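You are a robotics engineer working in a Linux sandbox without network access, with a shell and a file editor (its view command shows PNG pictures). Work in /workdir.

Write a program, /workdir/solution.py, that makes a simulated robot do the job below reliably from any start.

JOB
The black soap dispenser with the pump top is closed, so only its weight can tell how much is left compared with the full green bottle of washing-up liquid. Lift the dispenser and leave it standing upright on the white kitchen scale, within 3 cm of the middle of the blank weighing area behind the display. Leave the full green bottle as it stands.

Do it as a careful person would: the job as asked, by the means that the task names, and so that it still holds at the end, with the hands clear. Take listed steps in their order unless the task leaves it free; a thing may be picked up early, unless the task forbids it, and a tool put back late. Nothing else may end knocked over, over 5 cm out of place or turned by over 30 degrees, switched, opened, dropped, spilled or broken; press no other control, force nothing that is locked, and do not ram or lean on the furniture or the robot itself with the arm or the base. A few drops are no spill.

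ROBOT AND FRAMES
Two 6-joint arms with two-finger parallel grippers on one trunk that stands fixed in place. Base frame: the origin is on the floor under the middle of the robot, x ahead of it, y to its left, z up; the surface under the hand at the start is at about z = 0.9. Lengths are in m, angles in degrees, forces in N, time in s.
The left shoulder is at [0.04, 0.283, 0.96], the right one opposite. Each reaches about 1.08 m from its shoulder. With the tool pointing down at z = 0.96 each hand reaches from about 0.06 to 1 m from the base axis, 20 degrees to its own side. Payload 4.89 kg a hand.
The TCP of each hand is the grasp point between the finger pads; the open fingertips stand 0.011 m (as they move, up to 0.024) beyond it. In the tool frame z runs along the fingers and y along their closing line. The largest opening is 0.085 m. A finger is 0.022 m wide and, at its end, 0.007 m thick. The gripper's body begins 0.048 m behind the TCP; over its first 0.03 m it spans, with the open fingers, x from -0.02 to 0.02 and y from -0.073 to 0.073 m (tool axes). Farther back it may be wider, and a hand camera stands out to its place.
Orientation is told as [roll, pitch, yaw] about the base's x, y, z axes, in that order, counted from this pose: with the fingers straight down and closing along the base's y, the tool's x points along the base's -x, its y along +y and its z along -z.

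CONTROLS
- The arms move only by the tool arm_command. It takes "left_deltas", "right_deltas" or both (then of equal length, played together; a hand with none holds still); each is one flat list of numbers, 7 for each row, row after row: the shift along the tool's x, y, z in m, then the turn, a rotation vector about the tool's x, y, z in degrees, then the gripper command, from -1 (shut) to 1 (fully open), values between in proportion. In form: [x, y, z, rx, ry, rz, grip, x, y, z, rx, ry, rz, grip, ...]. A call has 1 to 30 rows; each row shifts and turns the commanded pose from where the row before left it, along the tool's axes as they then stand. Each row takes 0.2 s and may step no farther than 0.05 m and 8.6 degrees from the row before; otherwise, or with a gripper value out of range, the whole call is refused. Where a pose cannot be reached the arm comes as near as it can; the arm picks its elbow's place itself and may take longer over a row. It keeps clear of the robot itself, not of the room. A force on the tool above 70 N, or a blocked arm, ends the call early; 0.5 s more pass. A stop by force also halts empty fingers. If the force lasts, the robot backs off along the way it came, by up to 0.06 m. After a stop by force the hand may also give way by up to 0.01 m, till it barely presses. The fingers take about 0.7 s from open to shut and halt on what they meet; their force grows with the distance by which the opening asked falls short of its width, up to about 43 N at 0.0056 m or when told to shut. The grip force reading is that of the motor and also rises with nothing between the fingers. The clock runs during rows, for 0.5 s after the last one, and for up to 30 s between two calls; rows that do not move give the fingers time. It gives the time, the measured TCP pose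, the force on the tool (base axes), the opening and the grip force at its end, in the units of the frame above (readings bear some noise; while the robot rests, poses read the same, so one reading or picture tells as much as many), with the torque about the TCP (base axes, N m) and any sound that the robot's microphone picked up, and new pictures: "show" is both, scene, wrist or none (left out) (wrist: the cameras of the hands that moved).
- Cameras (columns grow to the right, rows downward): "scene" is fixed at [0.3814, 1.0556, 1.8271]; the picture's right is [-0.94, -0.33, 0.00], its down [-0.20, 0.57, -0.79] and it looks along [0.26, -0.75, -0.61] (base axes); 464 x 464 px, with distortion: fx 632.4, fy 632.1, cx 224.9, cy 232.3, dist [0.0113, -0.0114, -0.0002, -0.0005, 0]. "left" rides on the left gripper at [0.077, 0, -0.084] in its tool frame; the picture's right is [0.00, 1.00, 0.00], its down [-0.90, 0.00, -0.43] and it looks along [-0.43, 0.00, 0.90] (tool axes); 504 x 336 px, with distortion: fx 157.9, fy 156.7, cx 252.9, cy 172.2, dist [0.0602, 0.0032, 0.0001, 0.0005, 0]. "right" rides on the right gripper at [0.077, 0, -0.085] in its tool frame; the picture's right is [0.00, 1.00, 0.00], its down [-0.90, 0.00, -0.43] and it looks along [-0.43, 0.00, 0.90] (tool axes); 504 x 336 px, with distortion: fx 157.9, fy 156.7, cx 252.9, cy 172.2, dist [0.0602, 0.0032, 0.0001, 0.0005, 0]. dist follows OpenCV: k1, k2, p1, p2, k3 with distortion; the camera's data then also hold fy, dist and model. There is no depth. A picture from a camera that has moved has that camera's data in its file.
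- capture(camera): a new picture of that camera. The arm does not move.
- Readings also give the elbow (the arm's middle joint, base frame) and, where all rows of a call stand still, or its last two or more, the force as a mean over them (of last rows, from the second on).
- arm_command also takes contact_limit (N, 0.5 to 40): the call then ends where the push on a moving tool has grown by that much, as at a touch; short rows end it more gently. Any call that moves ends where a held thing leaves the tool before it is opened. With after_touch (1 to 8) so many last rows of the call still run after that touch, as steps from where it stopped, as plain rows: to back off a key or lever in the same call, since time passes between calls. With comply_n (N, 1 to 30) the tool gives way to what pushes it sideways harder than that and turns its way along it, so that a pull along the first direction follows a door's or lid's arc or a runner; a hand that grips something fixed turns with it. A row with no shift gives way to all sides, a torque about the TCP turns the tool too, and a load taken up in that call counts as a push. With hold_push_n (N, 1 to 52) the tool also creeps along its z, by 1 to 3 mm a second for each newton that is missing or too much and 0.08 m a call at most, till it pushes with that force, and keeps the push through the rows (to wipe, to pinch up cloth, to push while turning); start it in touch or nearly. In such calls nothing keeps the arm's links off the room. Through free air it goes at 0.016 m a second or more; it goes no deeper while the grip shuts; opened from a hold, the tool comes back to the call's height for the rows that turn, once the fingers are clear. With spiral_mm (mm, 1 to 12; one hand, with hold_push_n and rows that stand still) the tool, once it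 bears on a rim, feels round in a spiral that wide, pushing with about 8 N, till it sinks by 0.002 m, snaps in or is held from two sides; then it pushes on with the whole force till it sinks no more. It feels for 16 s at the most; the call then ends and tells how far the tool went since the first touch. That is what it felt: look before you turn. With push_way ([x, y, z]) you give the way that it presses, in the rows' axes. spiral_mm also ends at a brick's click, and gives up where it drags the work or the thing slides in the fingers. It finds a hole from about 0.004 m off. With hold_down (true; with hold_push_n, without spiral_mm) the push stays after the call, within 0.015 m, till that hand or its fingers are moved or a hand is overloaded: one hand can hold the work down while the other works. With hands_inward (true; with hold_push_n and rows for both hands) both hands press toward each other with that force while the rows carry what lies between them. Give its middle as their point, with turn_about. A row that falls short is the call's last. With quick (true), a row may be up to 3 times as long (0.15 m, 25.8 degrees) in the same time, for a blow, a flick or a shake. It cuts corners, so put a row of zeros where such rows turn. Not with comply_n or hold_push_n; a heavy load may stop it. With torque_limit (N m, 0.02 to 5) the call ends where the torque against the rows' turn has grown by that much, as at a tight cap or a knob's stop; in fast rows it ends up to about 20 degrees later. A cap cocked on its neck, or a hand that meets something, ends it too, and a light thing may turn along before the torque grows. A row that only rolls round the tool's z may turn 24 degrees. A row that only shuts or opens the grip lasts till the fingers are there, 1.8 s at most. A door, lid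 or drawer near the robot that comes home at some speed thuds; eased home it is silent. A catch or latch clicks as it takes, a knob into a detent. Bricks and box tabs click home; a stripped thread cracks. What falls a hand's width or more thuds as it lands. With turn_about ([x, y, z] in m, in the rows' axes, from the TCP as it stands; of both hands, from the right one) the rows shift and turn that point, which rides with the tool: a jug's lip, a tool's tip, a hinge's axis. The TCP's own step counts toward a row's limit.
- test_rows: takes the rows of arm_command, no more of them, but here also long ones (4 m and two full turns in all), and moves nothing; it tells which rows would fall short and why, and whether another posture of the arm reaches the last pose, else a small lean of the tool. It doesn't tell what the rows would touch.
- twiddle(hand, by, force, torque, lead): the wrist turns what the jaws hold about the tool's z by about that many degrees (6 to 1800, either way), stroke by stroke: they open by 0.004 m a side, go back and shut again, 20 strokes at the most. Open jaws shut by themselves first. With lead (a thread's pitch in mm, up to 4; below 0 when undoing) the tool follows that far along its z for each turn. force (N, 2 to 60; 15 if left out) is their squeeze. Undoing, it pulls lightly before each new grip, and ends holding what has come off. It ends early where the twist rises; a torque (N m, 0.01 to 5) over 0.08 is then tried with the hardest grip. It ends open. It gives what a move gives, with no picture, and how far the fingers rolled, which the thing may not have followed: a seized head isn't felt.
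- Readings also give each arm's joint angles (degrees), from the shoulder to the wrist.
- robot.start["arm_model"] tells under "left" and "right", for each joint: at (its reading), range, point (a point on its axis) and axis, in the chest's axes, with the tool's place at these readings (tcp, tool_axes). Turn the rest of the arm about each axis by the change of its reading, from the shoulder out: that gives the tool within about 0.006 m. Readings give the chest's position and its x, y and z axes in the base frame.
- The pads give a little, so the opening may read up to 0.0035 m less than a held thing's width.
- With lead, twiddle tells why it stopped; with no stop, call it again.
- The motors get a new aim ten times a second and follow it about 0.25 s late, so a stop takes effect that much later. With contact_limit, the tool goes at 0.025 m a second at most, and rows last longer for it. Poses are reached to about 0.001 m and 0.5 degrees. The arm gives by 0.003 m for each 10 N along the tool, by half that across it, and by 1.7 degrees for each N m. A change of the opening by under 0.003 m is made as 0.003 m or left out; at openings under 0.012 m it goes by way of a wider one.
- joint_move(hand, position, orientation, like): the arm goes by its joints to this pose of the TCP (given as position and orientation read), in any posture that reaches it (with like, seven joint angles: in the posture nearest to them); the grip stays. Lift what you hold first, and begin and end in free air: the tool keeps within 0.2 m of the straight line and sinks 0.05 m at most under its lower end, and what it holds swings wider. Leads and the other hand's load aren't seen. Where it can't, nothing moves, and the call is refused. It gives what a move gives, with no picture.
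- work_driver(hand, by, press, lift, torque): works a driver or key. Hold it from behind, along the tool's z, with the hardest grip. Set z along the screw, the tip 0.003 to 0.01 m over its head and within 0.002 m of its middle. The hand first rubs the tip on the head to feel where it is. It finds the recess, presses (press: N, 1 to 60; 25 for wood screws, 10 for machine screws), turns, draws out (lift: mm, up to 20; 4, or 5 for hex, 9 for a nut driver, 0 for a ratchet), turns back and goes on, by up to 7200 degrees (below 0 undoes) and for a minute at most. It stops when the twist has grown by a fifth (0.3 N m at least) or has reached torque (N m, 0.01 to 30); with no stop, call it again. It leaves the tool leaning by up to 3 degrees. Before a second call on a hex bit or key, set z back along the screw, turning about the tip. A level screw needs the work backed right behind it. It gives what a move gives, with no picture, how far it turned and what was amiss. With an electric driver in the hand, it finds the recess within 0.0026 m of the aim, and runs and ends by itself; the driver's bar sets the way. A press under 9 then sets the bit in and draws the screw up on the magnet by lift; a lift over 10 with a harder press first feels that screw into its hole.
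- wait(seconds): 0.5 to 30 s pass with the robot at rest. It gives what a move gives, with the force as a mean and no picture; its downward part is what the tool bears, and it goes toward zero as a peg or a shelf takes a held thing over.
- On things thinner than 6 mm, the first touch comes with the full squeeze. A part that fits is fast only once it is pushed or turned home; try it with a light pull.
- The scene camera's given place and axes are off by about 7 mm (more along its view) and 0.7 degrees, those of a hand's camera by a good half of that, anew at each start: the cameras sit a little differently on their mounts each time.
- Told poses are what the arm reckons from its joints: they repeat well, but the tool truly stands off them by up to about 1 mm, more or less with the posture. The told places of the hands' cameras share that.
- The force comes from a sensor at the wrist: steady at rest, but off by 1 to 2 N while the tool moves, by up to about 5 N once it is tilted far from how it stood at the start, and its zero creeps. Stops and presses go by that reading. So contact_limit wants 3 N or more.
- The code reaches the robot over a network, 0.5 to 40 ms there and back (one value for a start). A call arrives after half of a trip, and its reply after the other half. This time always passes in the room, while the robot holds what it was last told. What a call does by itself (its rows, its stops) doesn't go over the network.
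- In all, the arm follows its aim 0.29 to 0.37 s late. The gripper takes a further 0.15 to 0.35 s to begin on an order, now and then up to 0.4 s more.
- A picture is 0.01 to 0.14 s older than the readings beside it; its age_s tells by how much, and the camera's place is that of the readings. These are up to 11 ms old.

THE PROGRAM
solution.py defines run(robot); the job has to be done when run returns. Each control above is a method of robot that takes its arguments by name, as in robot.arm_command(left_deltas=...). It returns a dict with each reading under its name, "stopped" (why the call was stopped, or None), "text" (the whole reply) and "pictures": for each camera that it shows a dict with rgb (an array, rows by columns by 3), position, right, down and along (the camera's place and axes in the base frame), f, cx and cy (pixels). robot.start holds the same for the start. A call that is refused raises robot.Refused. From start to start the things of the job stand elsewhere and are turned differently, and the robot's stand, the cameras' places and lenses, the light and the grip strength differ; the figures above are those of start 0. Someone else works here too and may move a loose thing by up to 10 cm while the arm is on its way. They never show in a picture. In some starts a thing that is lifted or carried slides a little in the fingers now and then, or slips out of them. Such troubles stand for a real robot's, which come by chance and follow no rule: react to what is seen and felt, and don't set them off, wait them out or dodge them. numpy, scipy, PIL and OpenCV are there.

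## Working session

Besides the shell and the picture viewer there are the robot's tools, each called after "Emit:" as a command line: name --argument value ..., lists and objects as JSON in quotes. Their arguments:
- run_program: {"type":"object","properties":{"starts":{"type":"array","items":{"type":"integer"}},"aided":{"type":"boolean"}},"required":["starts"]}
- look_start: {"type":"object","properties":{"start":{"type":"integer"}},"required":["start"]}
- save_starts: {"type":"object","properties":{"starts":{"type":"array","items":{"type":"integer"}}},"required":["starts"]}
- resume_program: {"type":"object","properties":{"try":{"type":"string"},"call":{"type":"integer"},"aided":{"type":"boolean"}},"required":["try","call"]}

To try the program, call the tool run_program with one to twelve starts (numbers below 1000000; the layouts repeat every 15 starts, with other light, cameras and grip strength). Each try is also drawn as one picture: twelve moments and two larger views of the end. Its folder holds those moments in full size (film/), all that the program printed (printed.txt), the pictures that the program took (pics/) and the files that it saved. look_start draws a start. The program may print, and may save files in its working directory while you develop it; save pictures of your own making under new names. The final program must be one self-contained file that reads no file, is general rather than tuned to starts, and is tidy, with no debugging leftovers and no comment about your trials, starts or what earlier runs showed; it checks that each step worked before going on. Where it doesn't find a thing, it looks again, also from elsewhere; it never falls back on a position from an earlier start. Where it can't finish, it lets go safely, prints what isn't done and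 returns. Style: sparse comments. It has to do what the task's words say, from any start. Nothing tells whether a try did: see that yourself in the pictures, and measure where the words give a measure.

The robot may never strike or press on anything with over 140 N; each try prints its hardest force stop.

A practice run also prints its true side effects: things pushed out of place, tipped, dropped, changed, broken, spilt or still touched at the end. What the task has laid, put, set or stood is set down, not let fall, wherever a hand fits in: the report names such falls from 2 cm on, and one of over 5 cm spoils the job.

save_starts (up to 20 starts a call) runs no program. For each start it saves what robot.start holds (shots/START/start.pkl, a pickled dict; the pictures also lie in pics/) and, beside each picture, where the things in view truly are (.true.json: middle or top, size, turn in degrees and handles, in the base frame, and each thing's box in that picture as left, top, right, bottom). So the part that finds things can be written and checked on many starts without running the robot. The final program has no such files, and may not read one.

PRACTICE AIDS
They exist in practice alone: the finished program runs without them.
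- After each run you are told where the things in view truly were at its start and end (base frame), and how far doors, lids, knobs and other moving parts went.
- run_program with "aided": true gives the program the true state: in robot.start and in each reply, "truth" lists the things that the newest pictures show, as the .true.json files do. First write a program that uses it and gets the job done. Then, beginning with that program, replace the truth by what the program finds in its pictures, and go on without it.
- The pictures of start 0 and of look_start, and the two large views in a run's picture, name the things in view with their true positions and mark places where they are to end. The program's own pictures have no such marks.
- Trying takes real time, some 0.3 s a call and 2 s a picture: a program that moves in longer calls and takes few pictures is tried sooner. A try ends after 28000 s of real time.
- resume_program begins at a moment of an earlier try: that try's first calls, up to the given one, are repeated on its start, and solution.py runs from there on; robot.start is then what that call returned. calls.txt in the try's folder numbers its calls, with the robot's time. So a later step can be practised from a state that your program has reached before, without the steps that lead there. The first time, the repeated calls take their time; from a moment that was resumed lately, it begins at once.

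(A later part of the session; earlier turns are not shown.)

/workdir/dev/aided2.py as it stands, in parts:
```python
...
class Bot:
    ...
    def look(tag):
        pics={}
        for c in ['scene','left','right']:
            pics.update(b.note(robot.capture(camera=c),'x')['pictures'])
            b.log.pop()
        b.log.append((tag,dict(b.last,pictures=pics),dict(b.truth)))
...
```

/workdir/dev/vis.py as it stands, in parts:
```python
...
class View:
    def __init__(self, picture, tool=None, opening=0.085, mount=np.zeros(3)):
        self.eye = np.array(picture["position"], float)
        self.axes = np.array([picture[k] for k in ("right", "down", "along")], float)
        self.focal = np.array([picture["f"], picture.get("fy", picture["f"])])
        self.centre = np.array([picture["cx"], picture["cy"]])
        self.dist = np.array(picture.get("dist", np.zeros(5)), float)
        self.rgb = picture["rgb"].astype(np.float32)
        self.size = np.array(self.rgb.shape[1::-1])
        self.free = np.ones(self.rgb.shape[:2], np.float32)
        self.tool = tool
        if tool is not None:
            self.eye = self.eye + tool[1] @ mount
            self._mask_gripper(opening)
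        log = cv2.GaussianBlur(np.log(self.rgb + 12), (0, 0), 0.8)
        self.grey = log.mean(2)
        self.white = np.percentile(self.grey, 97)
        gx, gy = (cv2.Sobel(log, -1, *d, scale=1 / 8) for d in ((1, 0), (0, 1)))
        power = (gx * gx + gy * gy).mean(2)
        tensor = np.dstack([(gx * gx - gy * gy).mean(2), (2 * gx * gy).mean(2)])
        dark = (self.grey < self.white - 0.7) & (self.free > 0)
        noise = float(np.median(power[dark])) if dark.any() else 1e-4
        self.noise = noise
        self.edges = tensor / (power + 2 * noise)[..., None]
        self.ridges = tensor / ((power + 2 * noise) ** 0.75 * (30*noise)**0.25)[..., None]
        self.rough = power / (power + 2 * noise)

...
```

View /workdir/dev/v.png

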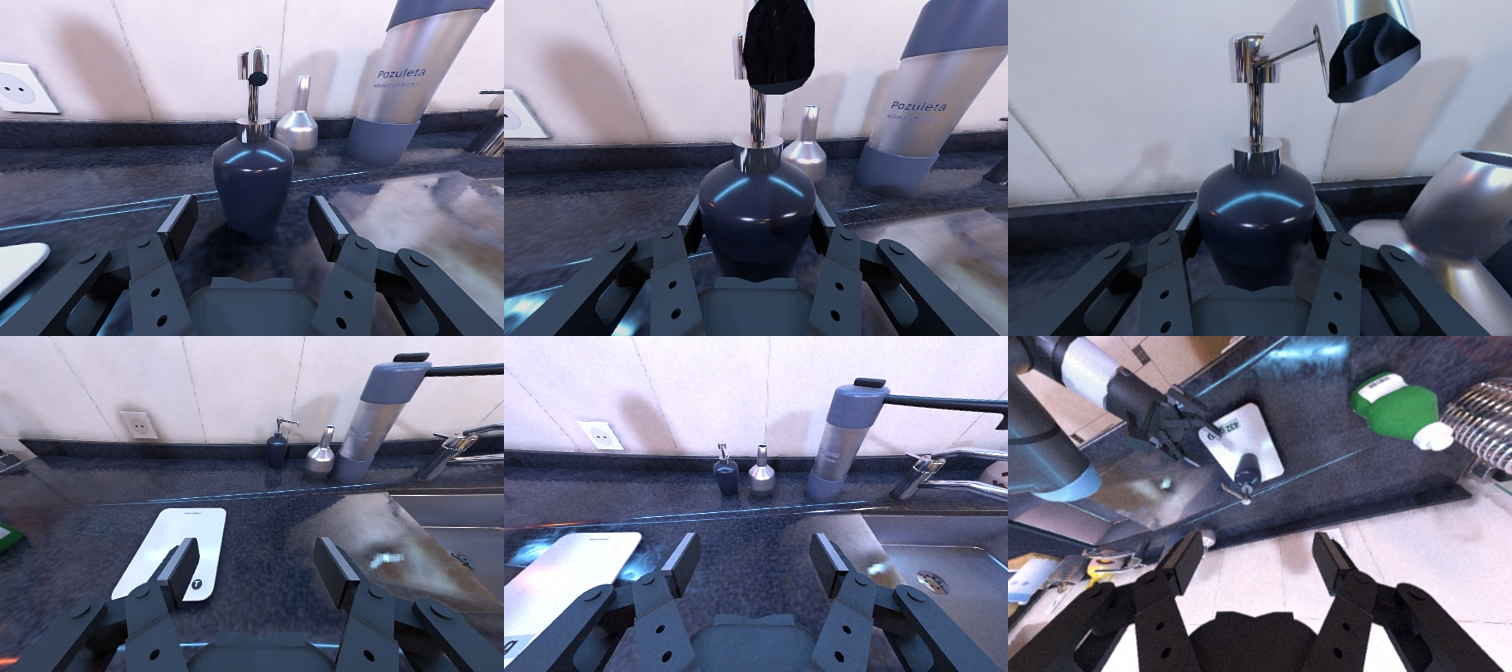

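```bash
cd /workdir; cat > dev/main.py <<'E'
"""Stands the black soap dispenser on the weighing area of the kitchen scale.

The right hand takes the dispenser from the side, below its shoulder, with its camera on top.
The left hand only holds its camera over the scale. Angles are in degrees.
"""
import itertools
import time

import cv2
import numpy as np
from scipy.spatial.transform import Rotation

UP = np.array([0.0, 0.0, 1.0])
FINGERS_DOWN = np.diag([-1.0, 1.0, -1.0])
COUNTER = 0.9
SCALE_TOP = COUNTER + 0.018
SCALE_HALF = np.array([0.11, 0.085])
PAN_OFFSET = 0.018
SPLASHBACK_TOP = COUNTER + 0.05
SPLASHBACK_DEPTH = 0.018

GRIP_HEIGHT = 0.068
SPOUT_HEIGHT = 0.157
LYING_HEIGHT = 0.037
LYING_TILT = 83.0
CARRY_HEIGHT = COUNTER + 0.045
TOLERANCE = 0.018
SURE = 0.56

LEVEL_POSTURE = [25, 10, 0, 100, 10, -110, 0]
STEEP_POSTURE = [20, 30, 0, 70, 100, 90, 0]
STATION = np.array([0.48, -0.12, 1.12])
LEFT_POSTS = [([0.45, 0.32, 1.28], -25), ([0.42, 0.22, 1.32], -40), ([0.45, 0.42, 1.32], 0)]
SEARCH_POSTS = [(0.85, -0.1), (0.95, -0.18), (0.92, 0.05), (0.7, -0.15), (0.75, 0.08)]

# Balls that cover the open hand: x, y, z in the tool frame, radius.
HAND = np.array([(0, side * y, z, r) for side in (-1, 1)
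                 for y, z, r in ((0.046, 0.005, 0.007), (0.05, -0.02, 0.012), (0.052, -0.05, 0.02))]
                + [(0, 0, z, 0.04) for z in (-0.1, -0.15, -0.2, -0.25)]
                + [(-0.04, 0, -0.1, 0.022), (0.08, 0, -0.095, 0.018)])


class Trouble(Exception):
    """A step did not work; the job may be taken up again from a new look."""


def unit(v):
    return v / np.maximum(np.linalg.norm(v, axis=-1, keepdims=True), 1e-9)


def grid(*axes):
    return np.stack(np.meshgrid(*axes, indexing="ij"), -1).reshape(-1, len(axes))


def span(half, step):
    return np.arange(-round(half / step), round(half / step) + 1) * step


def flat(heading):
    angle = np.radians(heading)
    return np.stack([np.cos(angle), np.sin(angle), np.zeros_like(angle)], -1)


def bearing(v):
    return np.degrees(np.arctan2(v[1], v[0]))


def apart(a, b):
    return np.linalg.norm(np.asarray(a)[..., :2] - np.asarray(b)[..., :2], axis=-1)


def turned(axis, angle):
    return cv2.Rodrigues(np.radians(angle) * np.asarray(axis, float))[0]


def side_grip(way, pitch, axis=UP):
    """Tool axes for coming along `way` at a thing's `axis`, pitched toward its foot."""
    across = np.cross(way, axis)
    return turned(-across, pitch) @ np.c_[axis, across, way]


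def in_batches(score, rows):
    return np.concatenate([score(rows[i:i + 3000]) for i in range(0, len(rows), 3000)])


def best_of(score, rows):
    values = in_batches(score, rows)
    return rows[np.argmax(values)], float(values.max())


def climb(score, start, steps, rounds=4):
    """Pattern search; `score` takes rows of parameters, and a step of 0 fixes one."""
    pattern = grid(*[(0, -step, step) if step else (0,) for step in steps])
    best = np.array(start, float)
    for level in range(rounds):
        for _ in range(5):
            last = best
            best, value = best_of(score, last + pattern / 2 ** level)
            if np.array_equal(best, last):
                break
    return best, value


class View:
    """A picture with its camera, its edge fields and the part that the own hand leaves free."""

    def __init__(self, picture, tool=None, opening=None, mount=np.zeros(3)):
        self.eye = np.array(picture["position"], float)
        self.axes = np.array([picture[key] for key in ("right", "down", "along")], float)
        self.focal = np.array([picture["f"], picture.get("fy", picture["f"])])
        self.centre = np.array([picture["cx"], picture["cy"]])
        self.dist = np.array(picture.get("dist", np.zeros(5)), float)
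        self.free = np.ones(picture["rgb"].shape[:2], np.float32)
        self.tool = tool
        if tool is not None:
            self.eye = self.eye + tool[1] @ mount
            self._mask_hand(opening)

        log = cv2.GaussianBlur(np.log(picture["rgb"].astype(np.float32) + 12), (0, 0), 0.8)
        self.grey = log.mean(2) - np.percentile(log.mean(2), 97)
        self.green = (log[..., 1] - log[..., ::2].max(2) > 0.2).astype(np.float32)
        gx, gy = (cv2.Sobel(log, -1, *order, scale=1 / 8) for order in ((1, 0), (0, 1)))
        power = (gx * gx + gy * gy).mean(2)
        tensor = np.dstack([(gx * gx - gy * gy).mean(2), (2 * gx * gy).mean(2)])
        dark = (self.grey < -0.7) & (self.free > 0)
        grain = float(np.median(power[dark] if dark.any() else power)) + 1e-7
        level = power + 2 * grain
        self.rough = power / level
        self.edges = tensor / level[..., None]
        self.crests = self.edges * (level[..., None] / (30 * grain)) ** 0.25

    def _mask_hand(self, opening):
        half, tip = opening / 2, 0.011 + 0.013 * np.sqrt(max(0, 1 - opening / 0.085))
        pad = grid((-0.011, 0.011), (half, half + 0.012), (tip - 0.04, tip))
        link = np.r_[grid((-0.014, 0.014), (half + 0.002, half + 0.026), (tip - 0.036,)),
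                     grid((-0.02, 0.02), (0.012, 0.073), (-0.065,))]
        palm = np.r_[grid((-0.02, 0.02), (0, 0.073), (-0.075,)),
                     grid((-0.015, 0.015), (0, 0.02), (-0.05,))]
        for part, side in itertools.product((pad, link, palm), (-1, 1)):
            pixels = self.project(self.tool[0] + (part * [1, side, 1]) @ self.tool[1].T)
            cv2.fillConvexPoly(self.free, cv2.convexHull(pixels.round().astype(np.int32)), 0)
        self.free = cv2.erode(self.free, np.ones((5, 5)))

    def _bend(self, xy):
        r2 = np.minimum((xy * xy).sum(-1, keepdims=True), 5)
        return 1 + r2 * (self.dist[0] + r2 * self.dist[1])

    def project(self, points):
        local = (points - self.eye) @ self.axes.T
        xy = local[..., :2] / np.maximum(local[..., 2:], 1e-3)
        return xy * self._bend(xy) * self.focal + self.centre

    def places(self, z, stride):
        """Points at height z within reach, evenly spread over the picture."""
        rows, columns = self.free.shape
        pixels = grid(np.arange(0, columns, stride), np.arange(0, rows, stride))
        xy = bent = (pixels - self.centre) / self.focal
        for _ in range(8):
            xy = bent / self._bend(xy)
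        rays = xy @ self.axes[:2] + self.axes[2]
        points = self.eye + rays * (z - self.eye[2]) / np.minimum(rays[:, 2:], -1e-3)
        return points[(points[:, 0] > 0.4) & (points[:, 0] < 1.15) & (np.abs(points[:, 1]) < 0.65)]

    @staticmethod
    def read(field, pixels):
        return cv2.remap(field, pixels.astype(np.float32), None, cv2.INTER_LINEAR)

    def at(self, field, points):
        return self.read(field, self.project(points))


class Shape:
    """A turned thing, given as convex stacks of (radius, height) rings."""

    def __init__(self, *stacks, spacing=0.009):
        sides, rims = [], []
        for stack in stacks:
            rings = np.array([(0, stack[0][1]), *stack, (0, stack[-1][1])], float)
            normals = unit(np.diff(rings, axis=0)[:, ::-1] * [1, -1])
            for low, high, normal in zip(rings[1:-2], rings[2:-1], normals[1:]):
                length = np.linalg.norm(high - low)
                count = max(1, round(length / spacing))
                sides += [[*(low + (i + 0.5) / count * (high - low)), *normal, side, length / count]
                          for i in range(count) for side in (-1, 1)]
            for ring, below, above in zip(rings[1:-1], normals, normals[1:]):
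                arc = np.pi / (6 if ring[0] > 0.02 else 3)
                rims += [[*ring, *below, *above, angle, 0.6 * arc * ring[0]]
                         for angle in np.arange(0, 2 * np.pi - arc / 2, arc)]
        self.sides, self.rims = np.array(sides).T, np.array(rims).T

    def outline(self, eye, foot, axis):
        """Points, directions and weights of the outline as seen from `eye`."""
        height = ((eye - foot) * axis).sum(-1, keepdims=True)
        toward = eye - foot - height * axis
        reach = np.linalg.norm(toward, axis=-1, keepdims=True) + 1e-9
        frame = np.stack(np.broadcast_arrays(toward / reach, np.cross(axis, toward / reach), axis), 1)

        r, h, normal_r, normal_h, side, length = self.sides
        cos = np.clip((r - normal_h / normal_r * (height - h)) / reach, -1, 1)
        sin = side * np.sqrt(1 - cos * cos)
        lines = np.stack(np.broadcast_arrays(r * cos, r * sin, h, -normal_h * cos, -normal_h * sin,
                                             normal_r, length * (sin != 0)), -1)

        r, h, below_r, below_h, above_r, above_h, angle, length = self.rims
        cos, sin = np.cos(angle), np.sin(angle)
        out, up = reach * cos - r, height - h
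        shows = (below_r * out + below_h * up) * (above_r * out + above_h * up) < 0
        arcs = np.stack(np.broadcast_arrays(r * cos, r * sin, h, -sin, cos, 0, length * shows), -1)

        both = np.concatenate([lines, arcs[:, shows.any(0)]], 1)
        return foot[:, None] + both[..., :3] @ frame, both[..., 3:6] @ frame, both[..., 6]

    def match(self, view, foot, axis=UP, sharp=False):
        """How well the picture's edges run along the outline, from about 0 to 1."""
        points, ways, weights = self.outline(view.eye, foot, axis)
        pixels = view.project(points)
        u, v = np.moveaxis(unit(view.project(points + 1e-4 * ways) - pixels), -1, 0)
        field = view.read(view.crests if sharp else view.edges, pixels)
        along = field[..., 0] * (v * v - u * u) - field[..., 1] * 2 * u * v
        seen = weights * view.read(view.free, pixels)
        return (along * seen).sum(1) / np.maximum(seen.sum(1), 0.8 * weights.sum(1))


DISPENSER = Shape([(0.0265, 0), (0.035, 0.061), (0.037, 0.086), (0.035, 0.096), (0.014, 0.109)],
                  [(0.0132, 0.106), (0.0132, 0.121)],
                  [(0.0032, 0.121), (0.0032, 0.15)],
                  [(0.0087, 0.15), (0.0087, 0.1645)])
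SPOUT = Shape([(0.003, 0.012), (0.003, 0.056)], spacing=0.004)
CRUET = Shape([(0.034, 0), (0.046, 0.035), (0.044, 0.055), (0.04, 0.075), (0.0145, 0.102)],
              [(0.014, 0.102), (0.0105, 0.156)], spacing=0.012)
BODY_MARKS = grid((-0.018, 0, 0.018), (0.01, 0.026, 0.042, 0.058))
PUMP_MARKS = np.r_[grid((-0.008, 0, 0.008), (0.116, 0.122)), [(0, 0.135)],
                   grid((-0.005, 0.005), (0.155, 0.162))]


def marks_on(view, foot, axis, marks):
    """Pixels of (across, along) marks on the plane through a thing's axis that faces the camera."""
    across = unit(np.cross(axis, view.eye - foot))[:, None]
    axis = np.broadcast_to(axis, foot.shape)[:, None]
    return view.project(foot[:, None] + marks[:, :1] * across + marks[:, 1:] * axis)


# A spot tells where the dispenser is: x, y, z of its grip point, heading and tilt of its axis.
def foot_and_axis(spots):
    tilt = np.radians(spots[..., 4:])
    axis = flat(spots[..., 3]) * np.sin(tilt) + UP * np.cos(tilt)
    return spots[..., :3] - GRIP_HEIGHT * axis, axis


def is_lying(spot):
    return spot[4] > 45


def shade_score(view, spots):
    """Credit for a dark, smooth body under a bright, glittering pump."""
    foot, axis = foot_and_axis(spots)
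    body, pump = (marks_on(view, foot, axis, marks) for marks in (BODY_MARKS, PUMP_MARKS))
    dark, bright = (view.read(view.grey, part).mean(1) for part in (body, pump))
    smooth, rough = (view.read(view.rough, part).mean(1) for part in (body, pump))
    shown = view.read(view.free, pump).mean(1)
    return (shown * (0.2 * np.clip(bright - dark, -0.5, 0.7) + 0.22 * (rough - smooth))
            - 0.4 * np.maximum(0, dark + 1.25))


def dispenser_score(view, spots):
    return DISPENSER.match(view, *foot_and_axis(spots)) + shade_score(view, spots)


def sharpen(view, spot):
    """The exact spot near a rough one, and its score."""
    steps = (0.003, 0.003, 0, 4 if is_lying(spot) else 0, 0)
    spot, _ = climb(lambda rows: dispenser_score(view, rows), spot, steps, 2)
    spot, _ = climb(lambda rows: DISPENSER.match(view, *foot_and_axis(rows), sharp=True),
                    spot, np.array(steps) / 3, 3)
    return spot, float(dispenser_score(view, spot[None])[0])


def peaks(rows, values, count, gap=0.03):
    found, values = [], values.copy()
    while len(found) < count and values.max() > -np.inf:
        found.append(rows[np.argmax(values)])
        values[apart(rows, found[-1]) < gap] = -np.inf
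    return found


def spout_tip(view, spot):
    head = spot[:3] + (SPOUT_HEIGHT - GRIP_HEIGHT) * UP
    way, _ = best_of(lambda ways: SPOUT.match(view, np.tile(head, (len(ways), 1)), ways, sharp=True),
                     flat(np.arange(0.0, 360, 3)))
    return head + 0.062 * way


def mount_error(view):
    """The camera's shift on its mount, from the light top faces of the open finger pads."""
    corners = np.array([[0.0438, -0.0265], [0.0438, 0.011], [0.0495, 0.011], [0.0495, -0.0265]])
    points, inward = [], []
    for start, end in zip(corners, np.roll(corners, -1, 0)):
        way = unit(end - start)
        for share in np.linspace(0.2, 0.8, 8 if way[1] else 4):
            points.append([0.011, *(start + share * (end - start))])
            inward.append([0, way[1], -way[0]])
    points, inward = (np.r_[part, np.multiply(part, [1, -1, 1])] for part in (points, inward))

    def contrast(shifts, gap):
        inner, outer = (view.at(view.grey, view.tool[0] + (points + side * gap * inward - shifts[:, None])
                                @ view.tool[1].T) for side in (1, -1))
        return np.tanh((inner - outer) / 0.5).mean(1)

    shifts = grid(span(0.012, 0.001), span(0.012, 0.001), span(0.021, 0.0015))
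    rough, _ = best_of(lambda rows: contrast(rows, 0.0015), shifts)
    return climb(lambda rows: contrast(rows, 0.001), rough, [0.0005] * 3, 3)


# A scale pose is x, y of its middle and the heading from its display to its back.
def on_scale(poses, local):
    way = flat(poses[:, 2])[:, None]
    middle = np.c_[poses[:, :2], np.full(len(poses), SCALE_TOP)][:, None]
    return middle + local[:, :1] * way + local[:, 1:] * np.cross(UP, way)


def scale_score(view, poses, gap):
    shares = np.linspace(-0.8, 0.8, 7)
    rim = np.r_[grid((-1, 1), shares), grid(shares, (-1, 1))]
    inner, outer = (view.project(on_scale(poses, rim * SCALE_HALF + side * gap * np.trunc(rim)))
                    for side in (-1, 1))
    inside = view.read(view.grey, inner)
    step = np.tanh(np.maximum(0, inside - view.read(view.grey, outer)) / 0.7)
    return (step * np.clip(2 + 2 * inside, 0, 1) * view.read(view.free, outer)).mean(1)


def find_scale(view):
    """The white rectangle in the picture, its display at the darker end; or None."""
    middles = grid(np.arange(0.4, 1.05, 0.012), span(0.6, 0.012), (SCALE_TOP,))
    middles = middles[view.at(view.grey * view.free + view.free, middles[:, None])[:, 0] > 0.2]
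    if not len(middles):
        return None
    poses = np.vstack([np.c_[middles[:, :2], np.full(len(middles), heading)]
                       for heading in range(0, 180, 10)])
    pose, _ = best_of(lambda rows: scale_score(view, rows, 0.014), poses)
    pose, value = climb(lambda rows: scale_score(view, rows, 0.006), pose, (0.004, 0.004, 3))
    display = grid(np.linspace(-0.098, -0.07, 8), np.linspace(-0.062, 0.04, 26))
    front, back = (view.at(view.grey, on_scale(pose[None], end * display)).mean() for end in (1, -1))
    if value < 0.75 or abs(front - back) < 0.06:
        return None
    return pose + [0, 0, 180 * (front > back)]


def find_wall(view):
    """The splashback's face as (distance, heading), from where the light tiles begin; or None."""
    def score(lines):
        way = flat(lines[:, 1])[:, None]
        edge = (way * (lines[:, :1, None] + SPLASHBACK_DEPTH) + UP * SPLASHBACK_TOP
                + np.cross(UP, way) * span(0.35, 0.01)[:, None])
        above, below = (view.at(view.grey, edge + side * 0.008 * UP) for side in (1, -1))
        return (np.tanh(above - below) * view.at(view.free, edge)).mean(1)

    line, value = best_of(score, grid(np.arange(0.7, 1.3, 0.003), span(20, 1.0)))
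    return line if value > 0.3 else None


def find_bottle(views):
    marks = grid((-0.012, 0.012), np.linspace(0.01, 0.18, 10))
    feet = grid(np.arange(0.4, 1.1, 0.008), span(0.7, 0.008), (COUNTER,))
    foot, value = best_of(lambda rows: sum(view.read(view.green, marks_on(view, rows, UP, marks)).mean(1)
                                           for view in views), feet)
    return foot if value > 0.5 else None


def find_cruet(view, spot):
    """The steel cruet, if it stands near the dispenser."""
    marks = grid((-0.015, 0, 0.015), (0.07, 0.085))

    def score(feet):
        shine = view.read(view.grey, marks_on(view, feet, UP, marks)).mean(1)
        return CRUET.match(view, feet) + 0.4 * np.minimum(0, shine + 0.6)

    feet = view.places(COUNTER + 0.07, 2) - 0.07 * UP
    feet = feet[(apart(feet, spot) > 0.06) & (apart(feet, spot) < 0.3)]
    if not len(feet):
        return None
    foot, value = climb(score, best_of(score, feet)[0], (0.003, 0.003, 0), 2)
    return foot if value > 0.3 else None


class Counter:
    """What is known of the things on the worktop."""

    def __init__(self):
        self.scale = self.wall = self.bottle = self.cruet = None

    def pan(self):
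        return on_scale(self.scale[None], np.array([[PAN_OFFSET, 0]]))[0, 0]

    def off_scale(self, points):
        """Distance from the scale's rim as seen from above, below 0 inside it."""
        way = flat(self.scale[2])
        local = (points[..., :2] - self.scale[:2]) @ np.c_[way, np.cross(UP, way)][:2]
        return (np.abs(local) - SCALE_HALF).max(-1)

    def off_wall(self, points):
        if self.wall is None:
            return np.ones(points.shape[:-1])
        return self.wall[0] - points[..., :3] @ flat(self.wall[1])

    def ground(self, points):
        return np.where(self.off_scale(points) < 0, SCALE_TOP, COUNTER)

    def gaps(self, balls, spout=None):
        """Each ball's distance to the nearest thing other than the worktop and the dispenser's body."""
        centres, z = balls[:, :3], balls[:, 2]
        sides = [(self.off_scale(centres), z - SCALE_TOP),
                 (self.off_wall(centres), z - SPLASHBACK_TOP),
                 (self.off_wall(centres) + SPLASHBACK_DEPTH, -np.ones_like(z))]
        for foot, radius, height in ((self.bottle, 0.05, 0.225), (self.cruet, 0.046, 0.09),
                                     (self.cruet, 0.016, 0.156)):
            if foot is not None:
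                sides.append((apart(centres, foot) - radius, z - COUNTER - height))
        if spout is not None:
            sides.append((apart(centres, spout) - 0.006, np.abs(z - spout[2] + 0.005) - 0.01))
        sides = np.array(sides)
        gaps = np.linalg.norm(np.maximum(sides, 0), axis=1) + np.minimum(sides.max(1), 0)
        return gaps.min(0) - balls[:, 3]

    def crowding(self, poses, balls, spout=None):
        """How much the balls, moved to these tool poses, crowd other things; and the least gap."""
        gaps = np.array([self.gaps(np.c_[position + balls[:, :3] @ axes.T, balls[:, 3]], spout)
                         for position, axes in poses])
        return (np.maximum(0, 1 - gaps.min(1) / 0.025) ** 2).mean(), gaps.min()

    def spots(self, view, lying, near=None, within=0.2):
        """The spots in this view that look most like the dispenser."""
        height = LYING_HEIGHT if lying else GRIP_HEIGHT
        rows = []
        for ground in (COUNTER, SCALE_TOP):
            points = view.places(ground + height, 3 if lying else 2)
            keep = (self.ground(points) == ground) & (self.off_wall(points) > 0.01)
            points = points[keep if near is None else keep & (apart(points, near) < within)]
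            rows += [np.c_[points, np.tile([heading, lying * LYING_TILT], (len(points), 1))]
                     for heading in (range(0, 360, 10) if lying else [0])]
        rows = np.vstack(rows)
        if not len(rows):
            return []
        likely = np.argsort(-in_batches(lambda part: shade_score(view, part), rows))
        rows = rows[likely[:30000 if lying else 8000]]
        return peaks(rows, in_batches(lambda part: dispenser_score(view, part), rows), 4)
E
cd dev; cat > data.py <<'E'
import pickle,glob,sys,numpy as np
from main import *
np.set_printoptions(precision=4,suppress=True,linewidth=200)
def tool(r,h):
    return np.array(r[h+'_position']),Rotation.from_euler('xyz',r[h+'_orientation'],degrees=True).as_matrix()@FINGERS_DOWN
def mk(r,c,mount=np.zeros(3)):
    p=r['pictures'][c]
    return View(p) if c=='scene' else View(p,tool(r,c),r[c+'_opening'],mount)
def runs(*pre):
    for p in pre:
        for run in sorted(glob.glob(f'/workdir/runs/{p}*'),key=lambda r:int(r.split('start')[1])):
            yield run.split('/')[-1],pickle.load(open(run+'/log.pkl','rb'))
E
cat > t5.py <<'E'
from data import *
M=pickle.load(open('mounts.pkl','rb'))
E={}
for name,log in runs('003','005'):
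    L={}
    for t,r,T in log: L.setdefault(t,(r,T))
    ALL=log[-1][2]
    r,T=L['survey']; V={c:mk(r,c,M[name] if c=='right' else np.zeros(3)) for c in r['pictures']}
    t0=time.time(); C=Counter(); o=[]
    for c in('left','scene'):
        s=find_scale(V[c]); o.append(None if s is None else np.r_[(s[:2]-T['kitchen scale']['centre'][:2])*1e3,s[2]].round(0))
    C.scale=find_scale(V['left']); t1=time.time()
    wx=ALL['water filter lever']['centre'][0] if 'water filter lever' in ALL else np.nan
    w=find_wall(V['right']); w2=find_wall(mk(L['far'][0],'right',M[name])); C.wall=w
    b=find_bottle(V.values()); t2=time.time()
    d=np.array(T['soap dispenser']['centre'])
    cr=find_cruet(mk(L['far'][0],'right',M[name]),d); t3=time.time()
    print(name[4:],'scale',*o,'wall',round(w[0]-wx,3),w[1],round(w2[0]-wx,3),'bottle',((b-T['washing-up liquid']['centre'])[:2]*1e3).round(),'cruet',None if cr is None else ((cr-ALL['oil cruet']['centre'])[:2]*1e3).round(),np.round([t1-t0,t2-t1,t3-t2],1))
    for tag,r,T in log:
        if tag in('far','mid','near','at','end') and T['soap dispenser']['tilt']==0:
            v=mk(r,'right',M[name]); d=np.array(T['soap dispenser']['centre'])
            if tag=='end' and name=='005_start18': continue
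            s,val=max((sharpen(v,s) for s in C.spots(v,False,d,0.15)),key=lambda x:x[1])
            e=(s[:2]-d[:2])*1e3
            sp=(bearing(spout_tip(v,s)-s[:3])-T['soap dispenser']['yaw']+90+180)%360-180
            E.setdefault(tag,[]).append([*e,val,sp])
for k,v in E.items():
    v=np.array(v); print(k,len(v),'med',np.median(v,0).round(2),'worst',np.sort(np.hypot(*v[:,:2].T))[-4:].round(1),'score',np.sort(v[:,2])[:3].round(2),'spout',np.sort(abs(v[:,3]))[-5:].round())
E
python3 t5.py
```

```text
start1 scale [-4.  5.  0.] [-31.   2.   0.] wall 0.141 2.0 0.138 bottle [-31.   9.] cruet [3. 0.] [0.3 0.3 0.3]
start2 scale [0. 2. 0.] [2. 5. 0.] wall 0.131 1.0 0.134 bottle [ 1. -2.] cruet [ 3. -0.] [0.2 0.3 0.3]
start3 scale [-1.  4.  1.] [-4. 12.  0.] wall 0.141 0.0 0.144 bottle [-4. 13.] cruet [-7.  4.] [0.3 0.3 0.3]
start4 scale None [-6.  0.  2.] wall 0.13 1.0 0.136 bottle [-10.   7.] cruet [-7.  4.] [0.4 0.3 0.3]Traceback (most recent call last):
  File "/workdir/dev/t5.py", line 23, in <module>
    s,val=max((sharpen(v,s) for s in C.spots(v,False,d,0.15)),key=lambda x:x[1])
                                     ~~~~~~~^^^^^^^^^^^^^^^^
  File "/workdir/dev/main.py", line 436, in spots
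    keep = (self.ground(points) == ground) & (self.off_wall(points) > 0.01)
            ~~~~~~~~~~~^^^^^^^^
  File "/workdir/dev/main.py", line 406, in ground
    return np.where(self.off_scale(points) < 0, SCALE_TOP, COUNTER)
                    ~~~~~~~~~~~~~~^^^^^^^^
  File "/workdir/dev/main.py", line 396, in off_scale
    way = flat(self.scale[2])
               ~~~~~~~~~~^^^
TypeError: 'NoneType' object is not subscriptable
```

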